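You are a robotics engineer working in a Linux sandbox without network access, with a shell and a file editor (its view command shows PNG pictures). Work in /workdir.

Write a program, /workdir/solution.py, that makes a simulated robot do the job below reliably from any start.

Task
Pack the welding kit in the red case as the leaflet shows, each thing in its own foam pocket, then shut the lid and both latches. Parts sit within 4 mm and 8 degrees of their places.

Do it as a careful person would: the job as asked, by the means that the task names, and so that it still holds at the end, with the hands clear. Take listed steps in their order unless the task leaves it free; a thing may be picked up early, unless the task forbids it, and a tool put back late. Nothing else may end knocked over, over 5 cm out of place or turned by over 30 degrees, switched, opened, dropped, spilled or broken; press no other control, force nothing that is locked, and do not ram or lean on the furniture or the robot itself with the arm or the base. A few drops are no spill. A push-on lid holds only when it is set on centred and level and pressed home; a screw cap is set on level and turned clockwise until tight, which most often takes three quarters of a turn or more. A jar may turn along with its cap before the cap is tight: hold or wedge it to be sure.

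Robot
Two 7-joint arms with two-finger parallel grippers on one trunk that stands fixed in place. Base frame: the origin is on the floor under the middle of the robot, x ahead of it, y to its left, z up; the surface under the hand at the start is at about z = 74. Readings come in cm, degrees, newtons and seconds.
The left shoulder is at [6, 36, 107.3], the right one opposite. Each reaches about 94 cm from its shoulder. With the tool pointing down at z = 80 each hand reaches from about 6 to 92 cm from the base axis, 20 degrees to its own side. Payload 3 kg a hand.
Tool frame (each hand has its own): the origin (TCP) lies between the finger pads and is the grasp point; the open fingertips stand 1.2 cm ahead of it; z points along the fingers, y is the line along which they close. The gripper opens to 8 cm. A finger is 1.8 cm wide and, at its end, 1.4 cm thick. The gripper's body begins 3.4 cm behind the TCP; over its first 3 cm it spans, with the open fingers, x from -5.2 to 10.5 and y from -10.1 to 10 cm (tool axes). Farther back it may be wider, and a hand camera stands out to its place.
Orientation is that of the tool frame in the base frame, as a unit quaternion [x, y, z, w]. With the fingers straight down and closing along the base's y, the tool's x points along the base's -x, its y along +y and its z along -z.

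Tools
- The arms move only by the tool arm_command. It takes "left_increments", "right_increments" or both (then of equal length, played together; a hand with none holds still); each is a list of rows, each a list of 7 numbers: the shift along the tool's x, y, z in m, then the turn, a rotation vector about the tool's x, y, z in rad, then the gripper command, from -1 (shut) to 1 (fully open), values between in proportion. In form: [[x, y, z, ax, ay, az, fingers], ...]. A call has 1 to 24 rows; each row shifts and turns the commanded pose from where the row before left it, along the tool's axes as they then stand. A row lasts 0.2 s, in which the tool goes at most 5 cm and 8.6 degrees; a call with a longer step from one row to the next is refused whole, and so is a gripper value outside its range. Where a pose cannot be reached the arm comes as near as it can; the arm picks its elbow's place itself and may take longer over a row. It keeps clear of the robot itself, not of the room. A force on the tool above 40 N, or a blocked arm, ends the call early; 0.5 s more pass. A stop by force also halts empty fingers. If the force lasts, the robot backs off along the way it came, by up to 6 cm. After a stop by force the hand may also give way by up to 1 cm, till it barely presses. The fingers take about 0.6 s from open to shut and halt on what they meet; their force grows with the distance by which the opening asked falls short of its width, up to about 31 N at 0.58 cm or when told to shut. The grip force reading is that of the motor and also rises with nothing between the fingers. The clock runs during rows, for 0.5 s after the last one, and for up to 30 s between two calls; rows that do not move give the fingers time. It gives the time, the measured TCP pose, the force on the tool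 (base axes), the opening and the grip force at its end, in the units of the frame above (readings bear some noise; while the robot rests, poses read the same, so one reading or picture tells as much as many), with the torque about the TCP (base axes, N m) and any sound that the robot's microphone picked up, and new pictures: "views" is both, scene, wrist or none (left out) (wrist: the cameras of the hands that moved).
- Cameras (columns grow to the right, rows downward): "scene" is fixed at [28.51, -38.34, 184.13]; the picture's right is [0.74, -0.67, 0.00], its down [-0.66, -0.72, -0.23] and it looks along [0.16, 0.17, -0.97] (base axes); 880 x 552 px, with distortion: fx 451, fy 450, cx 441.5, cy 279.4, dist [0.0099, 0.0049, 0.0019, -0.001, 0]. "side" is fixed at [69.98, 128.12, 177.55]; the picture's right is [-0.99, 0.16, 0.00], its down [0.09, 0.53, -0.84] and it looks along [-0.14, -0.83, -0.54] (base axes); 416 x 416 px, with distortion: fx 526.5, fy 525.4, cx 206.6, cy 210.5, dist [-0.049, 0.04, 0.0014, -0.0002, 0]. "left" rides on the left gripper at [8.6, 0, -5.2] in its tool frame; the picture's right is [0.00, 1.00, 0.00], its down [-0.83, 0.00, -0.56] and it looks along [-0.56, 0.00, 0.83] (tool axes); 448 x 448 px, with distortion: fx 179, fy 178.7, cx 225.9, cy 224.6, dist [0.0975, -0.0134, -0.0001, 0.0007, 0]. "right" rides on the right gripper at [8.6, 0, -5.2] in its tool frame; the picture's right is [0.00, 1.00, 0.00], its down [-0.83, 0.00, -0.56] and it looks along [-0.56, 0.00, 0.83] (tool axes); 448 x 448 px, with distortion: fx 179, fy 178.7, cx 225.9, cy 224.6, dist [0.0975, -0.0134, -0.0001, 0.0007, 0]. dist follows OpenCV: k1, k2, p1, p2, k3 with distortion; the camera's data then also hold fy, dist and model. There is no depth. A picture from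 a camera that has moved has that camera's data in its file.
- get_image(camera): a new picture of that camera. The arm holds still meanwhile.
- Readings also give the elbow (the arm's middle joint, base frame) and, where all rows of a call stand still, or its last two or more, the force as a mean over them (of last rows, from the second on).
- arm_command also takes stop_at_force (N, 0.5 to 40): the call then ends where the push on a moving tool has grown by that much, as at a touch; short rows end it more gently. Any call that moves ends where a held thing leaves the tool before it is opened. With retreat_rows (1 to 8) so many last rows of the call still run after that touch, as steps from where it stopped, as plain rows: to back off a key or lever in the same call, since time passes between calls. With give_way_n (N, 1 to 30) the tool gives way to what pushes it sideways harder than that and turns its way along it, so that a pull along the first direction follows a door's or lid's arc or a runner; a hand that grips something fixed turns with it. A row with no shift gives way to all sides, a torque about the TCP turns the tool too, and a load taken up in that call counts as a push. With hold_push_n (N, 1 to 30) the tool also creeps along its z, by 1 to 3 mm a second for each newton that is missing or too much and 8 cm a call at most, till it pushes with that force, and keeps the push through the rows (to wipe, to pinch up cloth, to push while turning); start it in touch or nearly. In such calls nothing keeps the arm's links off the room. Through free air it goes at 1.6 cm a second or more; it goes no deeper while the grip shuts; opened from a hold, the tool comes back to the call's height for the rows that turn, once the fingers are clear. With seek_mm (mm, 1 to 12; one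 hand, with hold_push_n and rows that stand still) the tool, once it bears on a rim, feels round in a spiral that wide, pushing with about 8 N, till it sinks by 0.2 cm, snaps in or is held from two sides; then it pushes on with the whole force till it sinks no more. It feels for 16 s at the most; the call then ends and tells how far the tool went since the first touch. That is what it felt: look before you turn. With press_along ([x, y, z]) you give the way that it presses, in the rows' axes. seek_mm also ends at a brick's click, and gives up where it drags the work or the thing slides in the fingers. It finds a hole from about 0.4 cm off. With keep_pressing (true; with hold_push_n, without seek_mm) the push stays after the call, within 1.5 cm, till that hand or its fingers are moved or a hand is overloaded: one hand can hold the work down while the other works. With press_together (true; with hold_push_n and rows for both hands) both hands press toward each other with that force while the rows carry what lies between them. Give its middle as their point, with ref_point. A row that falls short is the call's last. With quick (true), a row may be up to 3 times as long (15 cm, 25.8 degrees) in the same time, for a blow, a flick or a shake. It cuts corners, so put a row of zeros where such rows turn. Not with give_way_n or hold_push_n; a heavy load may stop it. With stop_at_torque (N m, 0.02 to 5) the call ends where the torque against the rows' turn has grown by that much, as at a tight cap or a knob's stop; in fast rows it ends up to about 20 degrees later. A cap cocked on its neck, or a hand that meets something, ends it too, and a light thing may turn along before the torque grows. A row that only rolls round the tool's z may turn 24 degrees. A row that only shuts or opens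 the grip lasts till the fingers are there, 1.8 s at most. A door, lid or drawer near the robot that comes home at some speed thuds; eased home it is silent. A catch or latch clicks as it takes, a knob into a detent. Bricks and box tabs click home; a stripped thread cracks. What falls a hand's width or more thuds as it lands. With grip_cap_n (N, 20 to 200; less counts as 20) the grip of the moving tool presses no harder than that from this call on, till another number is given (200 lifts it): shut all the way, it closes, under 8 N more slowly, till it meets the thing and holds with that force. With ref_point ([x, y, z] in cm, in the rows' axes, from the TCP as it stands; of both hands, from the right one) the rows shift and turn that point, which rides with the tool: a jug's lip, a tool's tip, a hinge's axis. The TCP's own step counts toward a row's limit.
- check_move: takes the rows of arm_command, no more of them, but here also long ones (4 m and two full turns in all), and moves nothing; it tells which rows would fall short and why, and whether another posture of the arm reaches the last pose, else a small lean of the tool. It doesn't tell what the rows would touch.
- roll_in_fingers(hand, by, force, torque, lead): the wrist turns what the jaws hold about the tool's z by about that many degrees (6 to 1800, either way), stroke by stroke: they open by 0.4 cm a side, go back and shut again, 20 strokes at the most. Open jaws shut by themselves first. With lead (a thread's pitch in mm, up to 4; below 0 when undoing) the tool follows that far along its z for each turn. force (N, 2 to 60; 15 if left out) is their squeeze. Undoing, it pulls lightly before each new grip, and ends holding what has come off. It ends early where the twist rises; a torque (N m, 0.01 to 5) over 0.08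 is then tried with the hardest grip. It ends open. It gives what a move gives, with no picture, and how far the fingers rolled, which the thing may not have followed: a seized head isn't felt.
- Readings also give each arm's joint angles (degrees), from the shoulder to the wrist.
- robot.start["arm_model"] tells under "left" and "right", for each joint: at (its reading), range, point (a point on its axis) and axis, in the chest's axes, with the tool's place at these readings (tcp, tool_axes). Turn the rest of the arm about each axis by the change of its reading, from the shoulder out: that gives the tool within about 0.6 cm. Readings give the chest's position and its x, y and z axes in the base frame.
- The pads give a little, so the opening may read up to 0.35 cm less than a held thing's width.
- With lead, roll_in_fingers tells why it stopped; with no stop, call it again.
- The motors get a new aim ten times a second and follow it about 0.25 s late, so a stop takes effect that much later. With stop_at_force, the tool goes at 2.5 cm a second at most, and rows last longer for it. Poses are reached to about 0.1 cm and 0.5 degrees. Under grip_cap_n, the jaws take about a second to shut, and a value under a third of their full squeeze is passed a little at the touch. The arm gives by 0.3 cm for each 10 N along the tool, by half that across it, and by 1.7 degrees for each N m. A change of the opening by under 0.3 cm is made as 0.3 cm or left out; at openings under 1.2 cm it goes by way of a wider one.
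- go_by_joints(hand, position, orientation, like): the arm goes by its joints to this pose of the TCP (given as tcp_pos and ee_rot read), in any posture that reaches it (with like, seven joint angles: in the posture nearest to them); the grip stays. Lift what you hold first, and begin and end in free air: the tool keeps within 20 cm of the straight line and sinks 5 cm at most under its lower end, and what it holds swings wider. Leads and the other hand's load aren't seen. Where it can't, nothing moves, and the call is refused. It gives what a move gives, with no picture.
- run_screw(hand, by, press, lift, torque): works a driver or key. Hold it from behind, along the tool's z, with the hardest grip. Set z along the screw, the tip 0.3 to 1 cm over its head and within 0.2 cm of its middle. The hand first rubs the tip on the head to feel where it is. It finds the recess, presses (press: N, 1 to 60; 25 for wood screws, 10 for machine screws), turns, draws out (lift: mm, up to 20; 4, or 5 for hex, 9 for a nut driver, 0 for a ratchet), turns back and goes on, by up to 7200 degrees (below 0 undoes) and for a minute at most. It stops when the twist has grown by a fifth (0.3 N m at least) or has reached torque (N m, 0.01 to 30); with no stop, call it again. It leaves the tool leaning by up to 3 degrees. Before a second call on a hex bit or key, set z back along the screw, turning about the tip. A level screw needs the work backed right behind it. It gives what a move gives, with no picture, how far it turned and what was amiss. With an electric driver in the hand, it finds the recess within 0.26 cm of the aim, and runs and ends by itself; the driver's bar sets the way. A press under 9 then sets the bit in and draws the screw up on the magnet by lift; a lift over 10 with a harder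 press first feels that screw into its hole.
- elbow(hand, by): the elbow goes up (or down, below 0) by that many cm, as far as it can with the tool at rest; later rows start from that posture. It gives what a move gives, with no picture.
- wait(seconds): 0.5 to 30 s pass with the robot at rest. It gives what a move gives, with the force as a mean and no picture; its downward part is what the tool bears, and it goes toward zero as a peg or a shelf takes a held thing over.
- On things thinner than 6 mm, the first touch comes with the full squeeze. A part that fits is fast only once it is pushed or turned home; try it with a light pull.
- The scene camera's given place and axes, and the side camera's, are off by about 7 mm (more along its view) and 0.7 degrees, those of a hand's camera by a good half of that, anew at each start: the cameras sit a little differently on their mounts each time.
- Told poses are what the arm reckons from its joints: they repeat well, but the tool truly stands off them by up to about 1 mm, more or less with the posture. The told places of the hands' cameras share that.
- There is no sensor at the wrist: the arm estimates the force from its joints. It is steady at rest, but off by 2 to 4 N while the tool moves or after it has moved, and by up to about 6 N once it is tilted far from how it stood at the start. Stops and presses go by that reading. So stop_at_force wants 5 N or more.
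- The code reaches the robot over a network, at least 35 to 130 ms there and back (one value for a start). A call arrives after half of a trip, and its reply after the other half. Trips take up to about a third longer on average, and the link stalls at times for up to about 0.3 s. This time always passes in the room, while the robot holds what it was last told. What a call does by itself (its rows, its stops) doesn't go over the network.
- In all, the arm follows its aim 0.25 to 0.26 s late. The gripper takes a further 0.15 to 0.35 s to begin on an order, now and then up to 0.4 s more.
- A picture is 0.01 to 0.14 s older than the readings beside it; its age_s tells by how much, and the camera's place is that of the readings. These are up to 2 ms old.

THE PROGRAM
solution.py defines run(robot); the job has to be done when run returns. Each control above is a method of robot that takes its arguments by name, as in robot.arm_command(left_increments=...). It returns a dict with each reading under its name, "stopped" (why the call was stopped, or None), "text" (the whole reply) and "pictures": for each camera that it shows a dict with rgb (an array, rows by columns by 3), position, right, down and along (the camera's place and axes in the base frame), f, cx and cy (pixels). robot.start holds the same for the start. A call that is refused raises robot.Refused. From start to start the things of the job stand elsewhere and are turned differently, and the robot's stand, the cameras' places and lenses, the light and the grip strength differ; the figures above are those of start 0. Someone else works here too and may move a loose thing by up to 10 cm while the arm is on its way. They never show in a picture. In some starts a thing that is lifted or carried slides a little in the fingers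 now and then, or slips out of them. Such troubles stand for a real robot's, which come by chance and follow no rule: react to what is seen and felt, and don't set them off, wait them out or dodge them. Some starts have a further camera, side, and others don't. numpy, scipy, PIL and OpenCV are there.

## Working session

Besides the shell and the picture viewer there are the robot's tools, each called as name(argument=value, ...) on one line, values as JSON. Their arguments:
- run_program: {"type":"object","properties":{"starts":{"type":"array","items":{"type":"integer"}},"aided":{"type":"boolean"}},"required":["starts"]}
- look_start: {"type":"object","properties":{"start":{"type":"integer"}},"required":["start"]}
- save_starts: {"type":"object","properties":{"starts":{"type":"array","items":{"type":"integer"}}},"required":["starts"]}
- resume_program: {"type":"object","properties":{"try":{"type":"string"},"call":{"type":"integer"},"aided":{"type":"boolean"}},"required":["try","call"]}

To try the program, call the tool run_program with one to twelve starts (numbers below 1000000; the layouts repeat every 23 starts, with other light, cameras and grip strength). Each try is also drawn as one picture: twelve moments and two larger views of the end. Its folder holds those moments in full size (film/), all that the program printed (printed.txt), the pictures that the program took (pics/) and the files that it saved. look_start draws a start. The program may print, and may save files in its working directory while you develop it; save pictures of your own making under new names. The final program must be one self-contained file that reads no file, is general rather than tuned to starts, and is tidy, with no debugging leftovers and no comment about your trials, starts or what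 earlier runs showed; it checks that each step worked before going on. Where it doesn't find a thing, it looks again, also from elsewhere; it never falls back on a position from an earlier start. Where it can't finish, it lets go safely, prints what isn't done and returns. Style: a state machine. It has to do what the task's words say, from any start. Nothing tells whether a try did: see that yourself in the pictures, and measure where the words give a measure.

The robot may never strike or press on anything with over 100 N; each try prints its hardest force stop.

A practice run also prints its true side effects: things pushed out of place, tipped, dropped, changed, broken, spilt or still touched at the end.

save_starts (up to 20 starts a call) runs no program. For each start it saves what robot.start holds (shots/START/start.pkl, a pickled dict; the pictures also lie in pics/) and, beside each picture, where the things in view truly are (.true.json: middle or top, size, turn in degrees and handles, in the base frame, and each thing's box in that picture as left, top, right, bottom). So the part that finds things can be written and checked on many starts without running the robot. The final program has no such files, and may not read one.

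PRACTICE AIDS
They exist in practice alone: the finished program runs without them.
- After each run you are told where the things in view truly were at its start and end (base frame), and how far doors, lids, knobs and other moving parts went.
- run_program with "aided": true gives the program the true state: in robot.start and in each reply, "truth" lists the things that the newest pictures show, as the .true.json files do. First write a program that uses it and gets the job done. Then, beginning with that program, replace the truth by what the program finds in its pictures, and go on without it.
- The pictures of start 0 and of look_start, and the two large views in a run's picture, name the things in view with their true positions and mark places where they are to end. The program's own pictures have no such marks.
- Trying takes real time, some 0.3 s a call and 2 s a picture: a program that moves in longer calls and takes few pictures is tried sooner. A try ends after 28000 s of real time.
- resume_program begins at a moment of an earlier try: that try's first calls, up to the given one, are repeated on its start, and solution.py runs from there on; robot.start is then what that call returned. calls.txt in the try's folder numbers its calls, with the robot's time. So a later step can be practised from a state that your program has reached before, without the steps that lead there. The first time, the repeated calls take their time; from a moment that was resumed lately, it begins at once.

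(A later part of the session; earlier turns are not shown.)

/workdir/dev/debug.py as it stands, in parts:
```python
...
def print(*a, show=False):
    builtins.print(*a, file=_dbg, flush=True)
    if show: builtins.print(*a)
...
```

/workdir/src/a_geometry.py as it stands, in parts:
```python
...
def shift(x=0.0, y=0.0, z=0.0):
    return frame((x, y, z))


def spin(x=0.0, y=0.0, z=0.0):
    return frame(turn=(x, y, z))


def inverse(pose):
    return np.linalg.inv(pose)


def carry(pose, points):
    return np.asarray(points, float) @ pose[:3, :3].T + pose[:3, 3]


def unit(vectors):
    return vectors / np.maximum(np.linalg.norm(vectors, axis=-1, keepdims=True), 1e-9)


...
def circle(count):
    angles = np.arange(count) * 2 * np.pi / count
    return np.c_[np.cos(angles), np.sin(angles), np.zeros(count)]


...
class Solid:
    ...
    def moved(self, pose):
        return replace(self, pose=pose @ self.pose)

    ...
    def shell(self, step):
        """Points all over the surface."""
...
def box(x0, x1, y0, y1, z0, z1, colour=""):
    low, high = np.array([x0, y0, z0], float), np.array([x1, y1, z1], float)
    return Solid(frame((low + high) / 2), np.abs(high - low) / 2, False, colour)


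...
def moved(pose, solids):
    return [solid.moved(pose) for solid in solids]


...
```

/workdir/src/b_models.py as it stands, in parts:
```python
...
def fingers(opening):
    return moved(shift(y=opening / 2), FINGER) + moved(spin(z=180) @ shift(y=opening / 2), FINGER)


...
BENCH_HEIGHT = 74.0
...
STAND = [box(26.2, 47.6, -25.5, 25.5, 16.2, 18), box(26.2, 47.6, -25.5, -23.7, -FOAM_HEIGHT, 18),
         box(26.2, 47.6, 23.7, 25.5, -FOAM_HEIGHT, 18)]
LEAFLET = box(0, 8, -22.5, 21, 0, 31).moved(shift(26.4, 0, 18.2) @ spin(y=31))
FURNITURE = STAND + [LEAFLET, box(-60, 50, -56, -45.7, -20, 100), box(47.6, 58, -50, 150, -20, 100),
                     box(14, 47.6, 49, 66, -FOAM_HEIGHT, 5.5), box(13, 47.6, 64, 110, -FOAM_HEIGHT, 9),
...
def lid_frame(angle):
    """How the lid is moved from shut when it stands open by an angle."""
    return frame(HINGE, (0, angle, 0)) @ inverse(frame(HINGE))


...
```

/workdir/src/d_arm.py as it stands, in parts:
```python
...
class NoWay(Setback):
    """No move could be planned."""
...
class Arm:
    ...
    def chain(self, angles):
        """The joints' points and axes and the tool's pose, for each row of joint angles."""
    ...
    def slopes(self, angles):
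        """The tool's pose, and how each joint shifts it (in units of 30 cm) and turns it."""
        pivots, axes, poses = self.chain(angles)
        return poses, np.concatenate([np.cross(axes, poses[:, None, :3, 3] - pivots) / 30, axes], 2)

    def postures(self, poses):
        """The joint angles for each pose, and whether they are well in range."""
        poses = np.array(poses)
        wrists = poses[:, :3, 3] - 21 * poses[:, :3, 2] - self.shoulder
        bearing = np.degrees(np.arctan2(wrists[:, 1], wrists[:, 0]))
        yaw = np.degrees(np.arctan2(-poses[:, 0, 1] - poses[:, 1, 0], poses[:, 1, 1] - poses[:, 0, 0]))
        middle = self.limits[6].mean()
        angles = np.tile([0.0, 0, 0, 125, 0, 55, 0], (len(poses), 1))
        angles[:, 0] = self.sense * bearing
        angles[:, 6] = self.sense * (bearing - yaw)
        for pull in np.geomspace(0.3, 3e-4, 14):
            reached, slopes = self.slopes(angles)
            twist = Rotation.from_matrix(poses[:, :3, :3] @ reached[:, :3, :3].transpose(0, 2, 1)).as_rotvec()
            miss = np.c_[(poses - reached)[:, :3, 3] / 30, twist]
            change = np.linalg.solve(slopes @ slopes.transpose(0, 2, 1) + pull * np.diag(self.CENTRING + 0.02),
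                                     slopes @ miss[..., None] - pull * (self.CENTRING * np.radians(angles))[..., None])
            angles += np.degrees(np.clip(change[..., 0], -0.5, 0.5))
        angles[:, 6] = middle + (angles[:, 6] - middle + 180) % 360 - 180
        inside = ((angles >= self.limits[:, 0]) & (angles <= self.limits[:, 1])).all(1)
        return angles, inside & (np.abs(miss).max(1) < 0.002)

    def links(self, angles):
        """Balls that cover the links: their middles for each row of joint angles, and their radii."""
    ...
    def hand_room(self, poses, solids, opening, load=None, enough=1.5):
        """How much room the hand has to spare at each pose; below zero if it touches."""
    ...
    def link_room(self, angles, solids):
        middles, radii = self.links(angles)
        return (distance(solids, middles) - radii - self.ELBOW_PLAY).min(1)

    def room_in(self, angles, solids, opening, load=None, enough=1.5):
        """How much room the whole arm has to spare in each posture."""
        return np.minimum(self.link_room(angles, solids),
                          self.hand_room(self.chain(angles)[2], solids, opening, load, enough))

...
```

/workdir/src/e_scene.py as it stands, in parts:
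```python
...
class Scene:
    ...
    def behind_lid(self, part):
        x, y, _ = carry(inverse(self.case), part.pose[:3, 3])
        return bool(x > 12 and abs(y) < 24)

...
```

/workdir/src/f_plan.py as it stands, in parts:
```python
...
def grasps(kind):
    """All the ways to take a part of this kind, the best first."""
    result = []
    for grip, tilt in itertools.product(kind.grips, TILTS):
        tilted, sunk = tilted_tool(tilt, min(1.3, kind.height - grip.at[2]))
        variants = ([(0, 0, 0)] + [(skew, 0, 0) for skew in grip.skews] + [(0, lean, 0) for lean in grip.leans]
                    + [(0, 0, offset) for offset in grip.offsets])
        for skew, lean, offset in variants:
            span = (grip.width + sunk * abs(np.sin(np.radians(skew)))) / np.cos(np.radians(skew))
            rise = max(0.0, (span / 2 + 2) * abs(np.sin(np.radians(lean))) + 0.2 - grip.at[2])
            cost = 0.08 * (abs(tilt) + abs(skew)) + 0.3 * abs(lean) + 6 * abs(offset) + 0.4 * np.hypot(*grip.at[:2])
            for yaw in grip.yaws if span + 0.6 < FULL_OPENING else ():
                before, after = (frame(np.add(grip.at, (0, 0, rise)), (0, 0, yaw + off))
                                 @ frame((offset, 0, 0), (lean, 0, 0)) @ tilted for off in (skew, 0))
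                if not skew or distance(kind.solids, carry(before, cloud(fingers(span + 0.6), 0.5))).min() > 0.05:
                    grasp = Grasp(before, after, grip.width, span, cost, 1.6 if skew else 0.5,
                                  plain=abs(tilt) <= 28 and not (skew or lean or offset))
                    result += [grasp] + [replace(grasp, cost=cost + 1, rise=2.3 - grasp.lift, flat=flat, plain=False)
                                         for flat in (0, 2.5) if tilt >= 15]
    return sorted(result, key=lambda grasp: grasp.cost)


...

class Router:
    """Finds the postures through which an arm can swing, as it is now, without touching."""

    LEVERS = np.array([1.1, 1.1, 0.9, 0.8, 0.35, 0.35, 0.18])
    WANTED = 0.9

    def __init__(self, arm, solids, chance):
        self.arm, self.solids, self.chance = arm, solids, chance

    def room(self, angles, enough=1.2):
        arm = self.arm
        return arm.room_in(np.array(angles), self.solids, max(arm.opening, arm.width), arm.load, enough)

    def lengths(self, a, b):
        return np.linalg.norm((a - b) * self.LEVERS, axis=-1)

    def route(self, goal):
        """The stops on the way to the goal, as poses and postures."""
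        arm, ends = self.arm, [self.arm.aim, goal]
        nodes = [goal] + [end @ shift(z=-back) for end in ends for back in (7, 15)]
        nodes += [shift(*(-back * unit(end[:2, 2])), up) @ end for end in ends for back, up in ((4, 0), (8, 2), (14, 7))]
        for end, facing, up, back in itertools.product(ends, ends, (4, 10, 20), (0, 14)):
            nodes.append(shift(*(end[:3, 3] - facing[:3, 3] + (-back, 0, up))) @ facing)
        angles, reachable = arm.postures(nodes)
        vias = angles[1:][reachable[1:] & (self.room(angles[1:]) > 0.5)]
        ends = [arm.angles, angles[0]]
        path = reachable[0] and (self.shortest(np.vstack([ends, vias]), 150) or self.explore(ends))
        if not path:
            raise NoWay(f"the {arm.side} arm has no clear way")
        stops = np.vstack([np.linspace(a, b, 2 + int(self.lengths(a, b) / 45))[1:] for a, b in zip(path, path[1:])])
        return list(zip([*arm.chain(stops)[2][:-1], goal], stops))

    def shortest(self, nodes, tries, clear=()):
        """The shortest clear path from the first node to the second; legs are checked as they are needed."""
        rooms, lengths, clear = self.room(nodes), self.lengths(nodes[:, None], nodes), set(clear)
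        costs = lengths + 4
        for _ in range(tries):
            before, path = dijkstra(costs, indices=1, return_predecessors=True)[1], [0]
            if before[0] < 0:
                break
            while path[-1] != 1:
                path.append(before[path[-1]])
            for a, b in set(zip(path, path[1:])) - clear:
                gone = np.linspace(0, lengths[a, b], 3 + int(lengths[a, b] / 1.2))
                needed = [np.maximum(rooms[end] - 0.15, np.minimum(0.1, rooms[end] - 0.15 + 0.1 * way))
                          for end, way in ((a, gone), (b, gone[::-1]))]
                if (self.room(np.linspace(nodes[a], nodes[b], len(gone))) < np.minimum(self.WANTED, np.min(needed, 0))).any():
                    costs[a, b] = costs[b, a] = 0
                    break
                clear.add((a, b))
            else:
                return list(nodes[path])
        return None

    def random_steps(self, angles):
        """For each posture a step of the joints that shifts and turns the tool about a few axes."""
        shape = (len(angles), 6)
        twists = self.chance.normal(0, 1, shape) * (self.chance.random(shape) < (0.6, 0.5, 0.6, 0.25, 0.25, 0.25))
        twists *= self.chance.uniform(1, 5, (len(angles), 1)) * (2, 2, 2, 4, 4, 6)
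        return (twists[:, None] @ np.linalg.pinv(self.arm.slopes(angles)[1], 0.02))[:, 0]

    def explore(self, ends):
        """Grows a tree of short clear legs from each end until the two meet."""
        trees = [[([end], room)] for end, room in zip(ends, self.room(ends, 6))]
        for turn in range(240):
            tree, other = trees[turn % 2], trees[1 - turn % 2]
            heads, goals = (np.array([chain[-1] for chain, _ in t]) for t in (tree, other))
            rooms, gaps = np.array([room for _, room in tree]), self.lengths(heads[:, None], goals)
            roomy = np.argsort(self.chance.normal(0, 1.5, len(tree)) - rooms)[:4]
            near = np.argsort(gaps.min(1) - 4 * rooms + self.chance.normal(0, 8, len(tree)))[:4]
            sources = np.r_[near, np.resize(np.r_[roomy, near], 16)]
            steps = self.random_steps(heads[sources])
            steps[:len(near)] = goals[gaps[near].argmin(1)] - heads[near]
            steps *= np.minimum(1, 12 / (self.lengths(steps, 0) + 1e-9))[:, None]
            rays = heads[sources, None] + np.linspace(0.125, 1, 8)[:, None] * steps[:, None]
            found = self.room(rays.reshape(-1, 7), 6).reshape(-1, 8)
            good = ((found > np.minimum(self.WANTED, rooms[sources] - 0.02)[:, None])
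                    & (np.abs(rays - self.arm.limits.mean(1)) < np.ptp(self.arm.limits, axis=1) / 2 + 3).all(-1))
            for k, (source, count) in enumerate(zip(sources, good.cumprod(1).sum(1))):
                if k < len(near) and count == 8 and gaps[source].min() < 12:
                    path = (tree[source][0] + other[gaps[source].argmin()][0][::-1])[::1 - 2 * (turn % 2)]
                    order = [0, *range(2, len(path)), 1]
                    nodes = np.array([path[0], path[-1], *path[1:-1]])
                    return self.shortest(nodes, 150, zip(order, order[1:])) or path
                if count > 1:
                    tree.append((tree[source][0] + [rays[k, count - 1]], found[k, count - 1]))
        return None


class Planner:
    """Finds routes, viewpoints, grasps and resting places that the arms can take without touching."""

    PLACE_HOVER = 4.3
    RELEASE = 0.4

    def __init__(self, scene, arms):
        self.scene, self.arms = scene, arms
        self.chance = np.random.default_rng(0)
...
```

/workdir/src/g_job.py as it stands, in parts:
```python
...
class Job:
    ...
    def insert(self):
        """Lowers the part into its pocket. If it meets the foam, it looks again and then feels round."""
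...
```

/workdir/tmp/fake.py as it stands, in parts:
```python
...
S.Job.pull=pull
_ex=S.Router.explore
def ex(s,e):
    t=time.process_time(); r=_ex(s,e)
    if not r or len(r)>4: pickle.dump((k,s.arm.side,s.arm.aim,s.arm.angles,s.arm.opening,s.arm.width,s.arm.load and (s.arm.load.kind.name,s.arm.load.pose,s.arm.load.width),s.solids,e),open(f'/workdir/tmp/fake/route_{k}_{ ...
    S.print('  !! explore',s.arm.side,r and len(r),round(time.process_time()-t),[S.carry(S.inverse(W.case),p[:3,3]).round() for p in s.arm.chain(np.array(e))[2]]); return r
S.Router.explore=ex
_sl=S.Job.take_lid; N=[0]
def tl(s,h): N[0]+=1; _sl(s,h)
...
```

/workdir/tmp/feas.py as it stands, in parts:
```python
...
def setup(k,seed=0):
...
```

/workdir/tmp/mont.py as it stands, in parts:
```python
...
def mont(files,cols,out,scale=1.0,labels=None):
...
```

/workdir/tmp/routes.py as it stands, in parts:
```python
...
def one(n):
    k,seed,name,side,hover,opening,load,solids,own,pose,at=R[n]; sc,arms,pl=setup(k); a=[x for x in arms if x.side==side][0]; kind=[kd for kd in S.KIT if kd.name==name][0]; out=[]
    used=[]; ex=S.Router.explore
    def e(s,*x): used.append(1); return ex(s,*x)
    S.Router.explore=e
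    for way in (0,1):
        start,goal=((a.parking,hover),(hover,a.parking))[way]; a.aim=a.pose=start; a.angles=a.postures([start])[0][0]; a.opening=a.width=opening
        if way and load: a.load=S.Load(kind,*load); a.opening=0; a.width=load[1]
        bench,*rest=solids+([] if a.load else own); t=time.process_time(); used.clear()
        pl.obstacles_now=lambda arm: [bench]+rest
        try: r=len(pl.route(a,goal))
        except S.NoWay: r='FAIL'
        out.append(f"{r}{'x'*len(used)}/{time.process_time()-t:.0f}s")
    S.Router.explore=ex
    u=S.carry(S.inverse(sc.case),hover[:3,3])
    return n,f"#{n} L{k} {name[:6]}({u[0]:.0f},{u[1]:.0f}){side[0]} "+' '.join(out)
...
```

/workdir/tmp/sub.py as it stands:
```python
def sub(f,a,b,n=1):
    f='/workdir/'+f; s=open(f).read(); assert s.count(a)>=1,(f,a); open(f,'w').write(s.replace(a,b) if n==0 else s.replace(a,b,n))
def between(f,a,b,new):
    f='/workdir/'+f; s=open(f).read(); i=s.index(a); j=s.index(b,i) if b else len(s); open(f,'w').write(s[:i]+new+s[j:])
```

```bash
cd /workdir/tmp; cat > t47.py <<'E'
from feas import *
R=pickle.load(open('routes.pkl','rb'))
def hull(im,P,col,ax):
    q=np.c_[(P[:,0]+15)*7,(45-P[:,2])*7] if ax==0 else np.c_[(P[:,0]+15)*7,(25-P[:,1])*7]
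    cv2.polylines(im,[cv2.convexHull(q.astype(np.int32))],True,col,1,cv2.LINE_AA)
ims=[];lab=[]
for n in map(int,sys.argv[1:]):
    k,seed,name,side,hover,opening,load,solids,own,pose,at=R[n]; sc,arms,pl=setup(k); a=[x for x in arms if x.side==side][0]; a.width=opening; a.load=None
    q=a.postures([hover])[0]; inv=S.inverse(sc.case); vv=S.carry(inv,hover[:3,3])[1]
    rs=[(min(a.hand_room(hover[None],[s],opening,None,3)[0],a.link_room(q,[s])[0]),m) for m,s in enumerate(solids)]
    print(n,k,name,side,'z',hover[:3,2],'x',hover[:3,0],q[0].round(),[(round(float(r),1),*S.carry(inv,solids[m].pose[:3,3]).round().astype(int).tolist()) for r,m in sorted(rs)[:3]])
    im=np.full((350,420,3),255,np.uint8)
    for s in S.moved(sc.case,[S.BENCH,S.STAND[0],S.LEAFLET,S.FOAM]+S.moved(S.lid_frame(12),S.LID))+own: hull(im,S.carry(inv,s.shell(30 if not s.round else 1)),(0,0,200),0)
    for s in S.moved(hover,S.PALM+S.CAMERA_BODY+S.WRIST+S.fingers(opening)): hull(im,S.carry(inv,s.shell(2)),(0,0,0),0)
    for m,r in zip(a.links(q)[0][0],a.links(q)[1]): m=S.carry(inv,m); cv2.circle(im,(int((m[0]+15)*7),int((45-m[2])*7)),int(r*7),(200,150,0),1)
    ims.append(im); lab.append(n)
mont(ims,3,'a.png',1,lab)
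E
python3 t47.py 12 18 26 37 47 48 50 68 119
```

```text
12 3 stand foot right z [ 0.4  0.6 -0.7] x [0.4 0.6 0.7] [14. 63. 11. 70. 62. 22. 84.] [(0.8, 37, 0, 17), (1.0, 38, -1, 29), (1.9, 1, 0, 7)]
18 5 marker right z [ 0.4 -0.6 -0.7] x [ 0.4 -0.6  0.7] [ 29.  49.  -7.  93. -61.  47. -53.] [(1.0, 12, 0, 3), (1.0, 1, 0, 7), (1.1, 37, 0, 17)]
26 7 marker right z [ 0.7 -0.4 -0.6] x [ 0.5 -0.3  0.8] [ 26.  55.  -9.  87. -84.  32. -54.] [(0.1, 38, -1, 29), (1.7, 37, 0, 17), (1.9, 13, 52, -4)]
37 10 key right z [ 0.3  0.6 -0.8] x [0.3 0.7 0.6] [12. 62.  9. 73. 52. 26. 88.] [(1.0, 37, 0, 17), (1.0, 1, 0, 7), (1.0, 12, 0, 3)]
47 13 marker right z [ 0.5 -0.4 -0.8] x [ 0.6 -0.5  0.6] [  -4.   41.   -4.  106. -102.   16.  -53.] [(1.4, 12, 0, 3), (1.4, 1, -19, 5), (1.4, 1, 0, 7)]
48 13 stand foot right z [ 0.3  0.6 -0.8] x [0.4 0.7 0.6] [ -5.  41.   7. 105.  71.  31.  58.] [(0.9, 37, 0, 17), (1.3, 38, -1, 29), (1.7, 12, 0, 3)]
50 14 stand foot left z [ 0.8  0.1 -0.6] x [0.6 0.1 0.8] [  28.   49.   -6.   93. -108.   23.  -46.] [(0.5, 37, 0, 17), (0.7, 37, 25, 8), (0.9, 38, -1, 29)]
68 19 marker right z [ 0.3  0.3 -0.9] x [0.6 0.7 0.5] [  1.  46.  10. 102.  45.  16.  97.] [(0.9, 1, 0, 7), (0.9, 12, 0, 3), (1.1, 37, -25, 8)]
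119 16 stand foot left z [ 0.6 -0.  -0.8] x [ 0.8 -0.   0.6] [ 33.  55. -14.  86. -61.   6. -94.] [(0.9, 38, -1, 29), (1.0, 37, 25, 8), (1.1, 37, 0, 17)]
```

View /workdir/tmp/a.png

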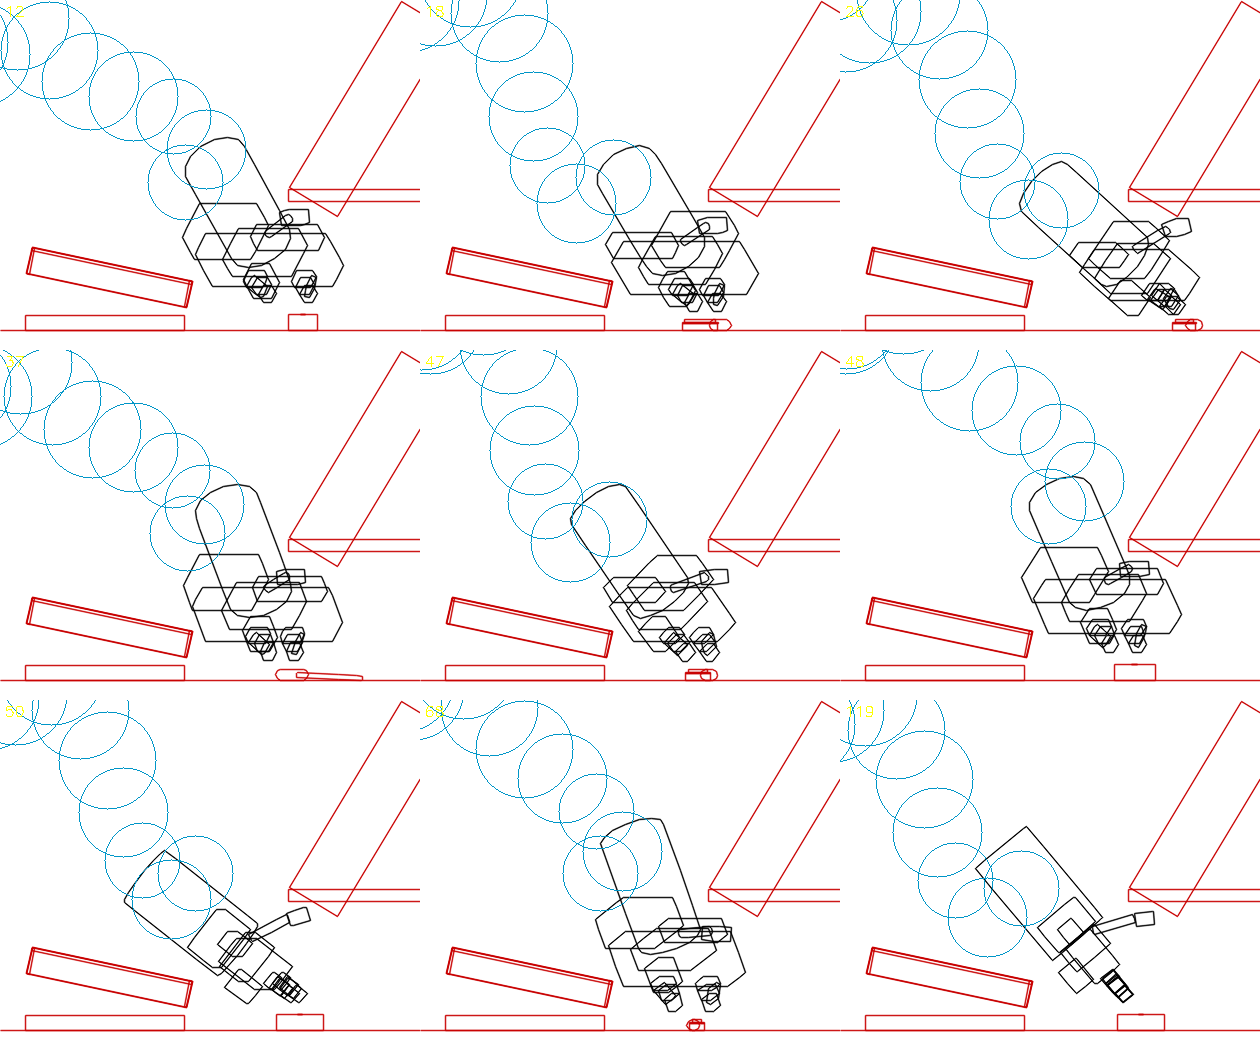

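```bash
cd /workdir; python3 - <<'E'
import sys; sys.path.insert(0,'tmp')
from sub import *
sub('src/b_models.py',"LEAFLET = box(0, 8, -22.5, 21, 0, 31).moved(shift(26.4, 0, 18.2) @ spin(y=31))\nFURNITURE = STAND + [LEAFLET, ",
"LEAFLET = [box(0, 3, -22.5, 21, 0, 31).moved(shift(26.4, 0, 18.2) @ spin(y=31)), box(35, 47.6, -22.5, 21, 18, 31)]\nFURNITURE = STAND + LEAFLET + [")
between('src/f_plan.py',"class Router:","class Planner:",'''class Router:
    """Finds the postures through which an arm can swing, as it is now, without touching."""

    LEVERS = np.array([1.1, 1.1, 0.9, 0.8, 0.35, 0.35, 0.18])
    WANTED, LEAST = 0.9, 0.45

    def __init__(self, arm, solids, chance):
        self.arm, self.solids, self.chance = arm, solids, chance

    def room(self, angles, enough=1.2):
        arm = self.arm
        return arm.room_in(np.array(angles), self.solids, max(arm.opening, arm.width), arm.load, enough)

    def lengths(self, a, b):
        return np.linalg.norm((a - b) * self.LEVERS, axis=-1)

    def route(self, goal):
        """The stops on the way to the goal, as poses and postures."""
        (end,), (reachable,) = self.arm.postures([goal])
        path = reachable and self.connect(self.arm.angles, end)
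        if reachable and not path:
            out, back = self.escape(self.arm.angles), self.escape(end)
            middle = self.connect(out[-1], back[-1])
            path = middle and self.shorten(out[:-1] + middle + back[-2::-1])
        if not path:
            raise NoWay(f"the {self.arm.side} arm has no clear way")
        stops = np.vstack([np.linspace(a, b, 2 + int(self.lengths(a, b) / 45))[1:] for a, b in zip(path, path[1:])])
        return list(zip([*self.arm.chain(stops)[2][:-1], goal], stops))

    def clear(self, a, b, rooms, wanted):
        """Whether a leg keeps the wanted room, or near its ends about the rooms that they have."""
        gone = np.linspace(0, self.lengths(a, b), 3 + int(self.lengths(a, b) / 1.2))
        needed = [np.maximum(room - 0.15, np.minimum(0.1, room - 0.15 + 0.1 * way))
                  for room, way in zip(rooms, (gone, gone[::-1]))]
        return (self.room(np.linspace(a, b, len(gone))) >= np.minimum(wanted, np.min(needed, 0))).all()

    def connect(self, start, end):
        """The shortest clear path by way of poses above and behind its ends; legs are checked as they are needed."""
        ends = self.arm.chain(np.array([start, end]))[2]
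        vias = [pose @ shift(z=-back) for pose in ends for back in (7, 15)]
        vias += [shift(*(-back * unit(pose[:2, 2])), up) @ pose for pose in ends for back, up in ((4, 0), (8, 2), (14, 7))]
        for pose, facing, up, back in itertools.product(ends, ends, (4, 10, 20), (0, 14)):
            vias.append(shift(*(pose[:3, 3] - facing[:3, 3] + (-back, 0, up))) @ facing)
        angles, reachable = self.arm.postures(vias)
        nodes = np.vstack([start, end, angles[reachable & (self.room(angles) > 0.5)]])
        rooms, costs, checked = self.room(nodes), self.lengths(nodes[:, None], nodes) + 4, set()
        for _ in range(150):
            before, path = dijkstra(costs, indices=1, return_predecessors=True)[1], [0]
            if before[0] < 0:
                break
            while path[-1] != 1:
                path.append(before[path[-1]])
            for a, b in set(zip(path, path[1:])) - checked:
                if not self.clear(nodes[a], nodes[b], rooms[[a, b]], self.WANTED):
                    costs[a, b] = costs[b, a] = 0
                    break
                checked.add((a, b))
            else:
                return list(nodes[path])
        return None

    def random_steps(self, angles):
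        """For each posture a short step of the joints that shifts and turns the tool about a few axes."""
        shape = (len(angles), 6)
        twists = self.chance.uniform(-1, 1, shape) * (self.chance.random(shape) < 0.55) * (3.5, 3.5, 3.5, 6, 6, 10)
        return (twists[:, None] @ np.linalg.pinv(self.arm.slopes(angles)[1], 0.02))[:, 0]

    def escape(self, start):
        """Short steps from a posture out into the open: through roomy ones, upward, and away from those tried."""
        arm = self.arm
        nodes, parents, rooms, tried = start[None], [0], self.room([start]), np.zeros((0, 7))
        heights, crowding = arm.chain(nodes)[2][:, 2, 3], np.zeros(1)

        def nearness(a, b):
            return np.exp(-(self.lengths(a[:, None], b) / 3) ** 2).sum(1)

        for _ in range(300):
            order = np.argsort(0.12 * crowding - np.minimum(rooms, 1.4) - 0.2 * heights)
            if heights[order[0]] > max(heights[0] + 8, BENCH_HEIGHT + 24) and rooms[order[0]] > 1.3:
                break
            sources = np.resize(order[:3], 45)
            steps = self.random_steps(nodes[sources])
            ends, halfway = nodes[sources] + steps, nodes[sources] + steps / 2
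            found = self.room(np.vstack([ends, halfway]), 1.4).reshape(2, -1).min(0)
            good = (found > np.minimum(self.LEAST, rooms[sources] - 0.01)) & arm.in_range(ends, 3)
            crowding += nearness(nodes, nodes[order[:3]])
            tried = np.vstack([tried, nodes[order[:3]]])
            if good.any():
                nodes, parents = np.vstack([nodes, ends[good]]), parents + list(sources[good])
                rooms, heights = np.r_[rooms, found[good]], np.r_[heights, arm.chain(ends[good])[2][:, 2, 3]]
                crowding = np.r_[crowding, nearness(ends[good], tried)]
        path = [order[0]]
        while path[-1]:
            path.append(parents[path[-1]])
        return list(nodes[path[::-1]])

    def shorten(self, path):
        """Leaves out the stops that can be cut off with hardly less room."""
        rooms, kept = self.room(path), [0]
        while kept[-1] < len(path) - 1:
            a = kept[-1]
            kept.append(next((b for b in range(len(path) - 1, a + 1, -1) if self.clear(
                path[a], path[b], rooms[[a, b]], min(self.WANTED, rooms[a + 1:b].min() - 0.05))), a + 1))
        return [path[k] for k in kept]


''')
sub('src/d_arm.py','''        inside = ((angles >= self.limits[:, 0]) & (angles <= self.limits[:, 1])).all(1)
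        return angles, inside & (np.abs(miss).max(1) < 0.002)
''','''        return angles, self.in_range(angles) & (np.abs(miss).max(1) < 0.002)

    def in_range(self, angles, excess=0.0):
        return ((angles >= self.limits[:, 0] - excess) & (angles <= self.limits[:, 1] + excess)).all(1)
''')
sub('tmp/routes.py',"S.Router.explore","S.Router.escape",0)
sub('tmp/routes.py',"        bench,*rest=solids+","        solids=[s for s in solids if not np.allclose(s.half,(4,21.75,15.5))]+S.moved(sc.bench,S.LEAFLET)\n        bench,*rest=solids+")
sub('tmp/routes.py',"'x'*len(used)","'x'*bool(used)")
sub('tmp/t47.py',"S.LEAFLET,","*S.LEAFLET,")
E
./build.sh dev/debug.py; cd tmp; time OMP_NUM_THREADS=1 timeout 560 python3 routes.py 11 12 18 26 32 37 43 47 48 50 53 68 90 99 100 103 106 109 113 114 115 116 119 123 136
```

```text
25 #11 L3 tape m(26,-12)r 5x/1s 5x/1s; #12 L3 stand (26,4)r 6x/1s 6x/1s; #18 L5 marker(26,-9)r 6x/1s 7x/1s; #26 L7 marker(32,-8)r 5x/1s 5x/1s; #32 L9 key(22,-16)r 5x/1s 4x/1s; #37 L10 key(25,2)r 7x/1s 6x/6s; #43 L13 small (25,15)r 6x/1s 4x/1s; #47 L13 marker(25,-15)r 6x/1s 5x/1s; #48 L13 stand (25,-2)r 6x/1s 6x/1s; #50 L14 stand (27,18)l 5x/1s 7x/1s; #53 L15 stand (26,15)l 5x/1s 7x/1s; #68 L19 marker(24,-10)r 6x/1s 5x/1s; #90 L3 key(26,-5)r 6x/1s 6x/1s; #99 L7 marker(31,-12)r 5x/1s 6x/2s; #100 L7 key(26,3)l 7x/1s 6x/1s; #103 L9 key(27,-14)r 7x/1s 9x/1s; #106 L10 key(26,-5)r 7x/1s 6x/1s; #109 L12 key(27,4)l 6x/1s 4x/1s; #113 L13 stand (25,-3)r 5x/1s 8x/1s; #114 L13 key(29,-11)r 8x/2s 8x/3s; #115 L14 stand (25,17)l 6x/1s 6x/1s; #116 L14 key(25,3)l 6x/1s 7x/1s; #119 L16 stand (25,17)l 5x/1s 5x/1s; #123 L17 key(25,-7)r 5x/1s 7x/1s; #136 L22 key(21,1)r 4/0s 6x/1s
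hard: 11 12 18 26 32 37 43 47 48 50 53 68 90 99 100 103 106 109 113 114 115 116 119 123 136
fails 0
real	0m31.637s
user	0m59.629s
sys	0m1.005s
```

```bash
cd /workdir; python3 - <<'E'
import sys; sys.path.insert(0,'tmp')
from sub import *
sub('src/e_scene.py',"return bool(x > 12 and abs(y) < 24)","return bool(x > 12 and abs(y) < 16)")
sub('src/f_plan.py','''        result = []
        for hold in holds:
''','''        result = []
        for hold in filter(None, holds) if self.scene.behind_lid(part) else holds:
''')
sub('tmp/fake.py',"_ex=S.Router.explore","_ex=S.Router.escape")
between('tmp/fake.py',"def ex(s,e):","_sl=S.Job","")
E
./build.sh dev/debug.py
```

```text
(no output)
```

run_program(starts=[12,0,5,3], aided=true)

```text
start 12: the program ran to its end; ended at 1195 s after 612 calls; force stops 0; side effects: none; picture: runs/022_start12/film.png
truly, at the start (base frame, cm): finished welder with tied flex middle [47.9, -45.1, 76.9], turned 177.0 degrees; small cup die middle [46.1, 17.6, 75.5], turned -43.0 degrees; small nose die middle [46.6, 26.8, 75.7], turned -76.0 degrees; medium cup die middle [65.9, 2.7, 75.6], turned -102.0 degrees; medium nose die middle [29.5, 14.8, 75.8], turned -57.0 degrees; large cup die middle [28.2, -3.0, 75.7], turned -119.0 degrees; large nose die middle [29.5, 22.9, 75.9], turned -77.0 degrees; die bolt middle [39.8, 15.6, 75.6], turned -143.0 degrees; die bolt middle [51.1, 26.7, 75.6], turned -108.0 degrees; die bolt middle [29.2, 33.2, 75.6], turned 171.0 degrees; white trial coupler middle [68.3, 37.3, 75.7], turned -166.0 degrees; white trial coupler middle [54.0, 34.5, 75.7], turned 6.0 degrees; blue stand foot middle [54.6, 19.6, 75.1], turned 117.0 degrees; blue stand foot middle [63.2, 27.4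, 75.1], turned -97.0 degrees; yellow tape measure middle [28.9, -25.0, 75.3], turned -111.0 degrees; pipe marker middle [55.5, -32.8, 74.7], turned -103.0 degrees
truly, at the end (base frame, cm): finished welder with tied flex middle [51.8, -5.9, 77.5], turned -90.0 degrees; small cup die middle [42.9, 6.4, 76.1], turned -104.0 degrees; small nose die middle [37.5, 6.4, 76.3], turned -73.0 degrees; medium cup die middle [43.0, 1.1, 76.2], turned 21.0 degrees; medium nose die middle [37.6, 1.1, 76.4], turned -61.0 degrees; large cup die middle [43.0, -4.9, 76.3], turned -152.0 degrees; large nose die middle [37.6, -5.0, 76.5], turned -80.0 degrees; die bolt middle [48.8, -24.2, 76.2], turned 150.0 degrees; die bolt middle [48.8, -26.5, 76.2], turned 164.0 degrees; die bolt middle [48.6, -22.2, 76.2], turned 166.0 degrees; white trial coupler middle [49.2, 6.8, 76.3], turned -164.0 degrees; white trial coupler middle [49.2, 2.9, 76.3], turned -83.0 degrees; blue stand foot middle [44.4, -17.6, 76.3], turned 90.0 degrees; blue stand foot middle [37.6, -17.7, 76.3], turned 91.0 degrees; yellow tape measure middle [54.1, -24.3, 76.3], turned -88.0 degrees; pipe marker middle [40.7, -10.4, 76.2], turned -89.0 degrees

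start 0: the program ran to its end; ended at 2333 s after 1252 calls; force stops 0; side effects: none; picture: runs/022_start0/film.png
truly, at the start (base frame, cm): finished welder with tied flex middle [44.7, -55.5, 76.9], turned 179.0 degrees; small cup die middle [54.6, 12.8, 75.5], turned -18.0 degrees; small nose die middle [27.8, 17.7, 75.7], turned 136.0 degrees; medium cup die middle [68.0, 7.4, 75.6], turned 143.0 degrees; medium nose die middle [30.3, 6.5, 75.8], turned 162.0 degrees; large cup die middle [65.6, 23.6, 75.7], turned -96.0 degrees; large nose die middle [37.2, 8.1, 75.9], turned -159.0 degrees; die bolt middle [28.9, -8.3, 75.6], turned -85.0 degrees; die bolt middle [32.8, 21.6, 75.6], turned -173.0 degrees; die bolt middle [49.8, 12.8, 75.6], turned 63.0 degrees; white trial coupler middle [46.3, 22.7, 75.7], turned -27.0 degrees; white trial coupler middle [49.1, 6.4, 75.7], turned -142.0 degrees; blue stand foot middle [58.5, 5.4, 75.1], turned -30.0 degrees; blue stand foot middle [62.9, -3.7, 75.1], turned -110.0 degrees; yellow tape measure middle [31.0, -43.3, 75.3], turned -111.0 degrees; pipe marker middle [51.0, -45.2, 74.7], turned 112.0 degrees
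truly, at the end (base frame, cm): finished welder with tied flex middle [51.3, -16.0, 77.5], turned -91.0 degrees; small cup die middle [42.9, -3.4, 76.1], turned -17.0 degrees; small nose die middle [37.5, -3.2, 76.3], turned 140.0 degrees; medium cup die middle [42.8, -8.8, 76.2], turned -150.0 degrees; medium nose die middle [37.3, -8.7, 76.4], turned 168.0 degrees; large cup die middle [42.5, -14.9, 76.3], turned 173.0 degrees; large nose die middle [37.2, -14.8, 76.5], turned -164.0 degrees; die bolt middle [47.6, -32.1, 76.2], turned -91.0 degrees; die bolt middle [47.6, -34.3, 76.2], turned -63.0 degrees; die bolt middle [47.5, -36.5, 76.2], turned -9.0 degrees; white trial coupler middle [49.1, -3.4, 76.3], turned -127.0 degrees; white trial coupler middle [49.0, -7.3, 76.3], turned 126.0 degrees; blue stand foot middle [43.6, -27.6, 76.3], turned 89.0 degrees; blue stand foot middle [36.8, -27.4, 76.3], turned 89.0 degrees; yellow tape measure middle [53.0, -34.4, 76.3], turned -91.0 degrees; pipe marker middle [40.2, -20.3, 76.2], turned -91.0 degrees

start 5: the program ran to its end; ended at 2069 s after 1110 calls; force stops 0; side effects: none; picture: runs/022_start5/film.png
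truly, at the start (base frame, cm): finished welder with tied flex middle [42.9, -43.0, 76.9], turned -180.0 degrees; small cup die middle [28.3, 4.0, 75.5], turned -32.0 degrees; small nose die middle [35.2, 16.5, 75.7], turned -155.0 degrees; medium cup die middle [52.2, 24.0, 75.6], turned 24.0 degrees; medium nose die middle [53.9, 17.0, 75.8], turned 155.0 degrees; large cup die middle [39.7, 23.1, 75.7], turned -109.0 degrees; large nose die middle [68.6, 26.1, 75.9], turned 161.0 degrees; die bolt middle [30.6, 28.1, 75.6], turned -33.0 degrees; die bolt middle [36.9, 37.7, 75.6], turned -172.0 degrees; die bolt middle [30.5, 19.5, 75.6], turned 98.0 degrees; white trial coupler middle [61.8, 24.0, 75.7], turned 60.0 degrees; white trial coupler middle [42.5, 13.7, 75.7], turned -9.0 degrees; blue stand foot middle [65.9, 8.5, 75.1], turned -6.0 degrees; blue stand foot middle [49.1, 30.3, 75.1], turned -162.0 degrees; yellow tape measure middle [30.3, -33.3, 75.3], turned 71.0 degrees; pipe marker middle [73.0, -18.2, 74.7], turned -145.0 degrees
truly, at the end (base frame, cm): finished welder with tied flex middle [52.0, -5.7, 77.5], turned -90.0 degrees; small cup die middle [43.2, 6.7, 76.1], turned 33.0 degrees; small nose die middle [37.9, 6.6, 76.3], turned -163.0 degrees; medium cup die middle [43.2, 1.3, 76.2], turned 26.0 degrees; medium nose die middle [37.8, 1.3, 76.4], turned 158.0 degrees; large cup die middle [43.2, -4.9, 76.3], turned -80.0 degrees; large nose die middle [37.8, -4.8, 76.5], turned 173.0 degrees; die bolt middle [48.7, -24.2, 76.2], turned 32.0 degrees; die bolt middle [48.7, -26.3, 76.2], turned 102.0 degrees; die bolt middle [48.6, -21.9, 76.2], turned 97.0 degrees; white trial coupler middle [49.4, 3.0, 76.3], turned -28.0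 degrees; white trial coupler middle [49.5, 6.8, 76.3], turned 104.0 degrees; blue stand foot middle [37.6, -17.4, 76.3], turned 90.0 degrees; blue stand foot middle [44.4, -17.4, 76.3], turned 90.0 degrees; yellow tape measure middle [54.0, -24.1, 76.3], turned -89.0 degrees; pipe marker middle [40.8, -10.2, 76.2], turned -90.0 degrees

start 3: the program ran to its end; ended at 1214 s after 630 calls; force stops 0; side effects: none; picture: runs/022_start3/film.png
truly, at the start (base frame, cm): finished welder with tied flex middle [52.7, -43.5, 76.9], turned 179.0 degrees; small cup die middle [46.9, 14.0, 75.5], turned 14.0 degrees; small nose die middle [66.7, 33.5, 75.7], turned 105.0 degrees; medium cup die middle [74.8, 11.7, 75.6], turned 4.0 degrees; medium nose die middle [42.6, 22.8, 75.8], turned 168.0 degrees; large cup die middle [53.3, 23.4, 75.7], turned -93.0 degrees; large nose die middle [38.7, -4.2, 75.9], turned 127.0 degrees; die bolt middle [48.0, 24.0, 75.6], turned -86.0 degrees; die bolt middle [64.1, 15.0, 75.6], turned 23.0 degrees; die bolt middle [49.8, 42.1, 75.6], turned 146.0 degrees; white trial coupler middle [80.8, 17.1, 75.7], turned -172.0 degrees; white trial coupler middle [73.9, 24.9, 75.7], turned -43.0 degrees; blue stand foot middle [84.6, -3.8, 75.1], turned -74.0 degrees; blue stand foot middle [46.8, 35.2, 75.1], turned -163.0 degrees; yellow tape measure middle [84.0, -22.6, 75.3], turned -50.0 degrees; pipe marker middle [51.2, -34.5, 74.7], turned -96.0 degrees
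truly, at the end (base frame, cm): finished welder with tied flex middle [62.0, -5.7, 77.5], turned -90.0 degrees; small cup die middle [53.3, 6.7, 76.1], turned 42.0 degrees; small nose die middle [48.0, 6.7, 76.3], turned 103.0 degrees; medium cup die middle [53.3, 1.3, 76.2], turned 42.0 degrees; medium nose die middle [48.0, 1.4, 76.4], turned 176.0 degrees; large cup die middle [53.3, -4.7, 76.3], turned -64.0 degrees; large nose die middle [47.9, -4.7, 76.5], turned 123.0 degrees; die bolt middle [58.5, -22.0, 76.2], turned -88.0 degrees; die bolt middle [58.7, -26.3, 76.2], turned -77.0 degrees; die bolt middle [58.5, -24.2, 76.2], turned 86.0 degrees; white trial coupler middle [59.5, 3.0, 76.3], turned 137.0 degrees; white trial coupler middle [59.5, 6.8, 76.3], turned -139.0 degrees; blue stand foot middle [84.8, -4.1, 75.1], turned -55.0 degrees; blue stand foot middle [54.4, -17.4, 76.3], turned 90.0 degrees; yellow tape measure middle [64.0, -24.1, 76.3], turned -90.0 degrees; orange die key middle [78.4, -40.5, 74.8], turned 78.0 degrees
```

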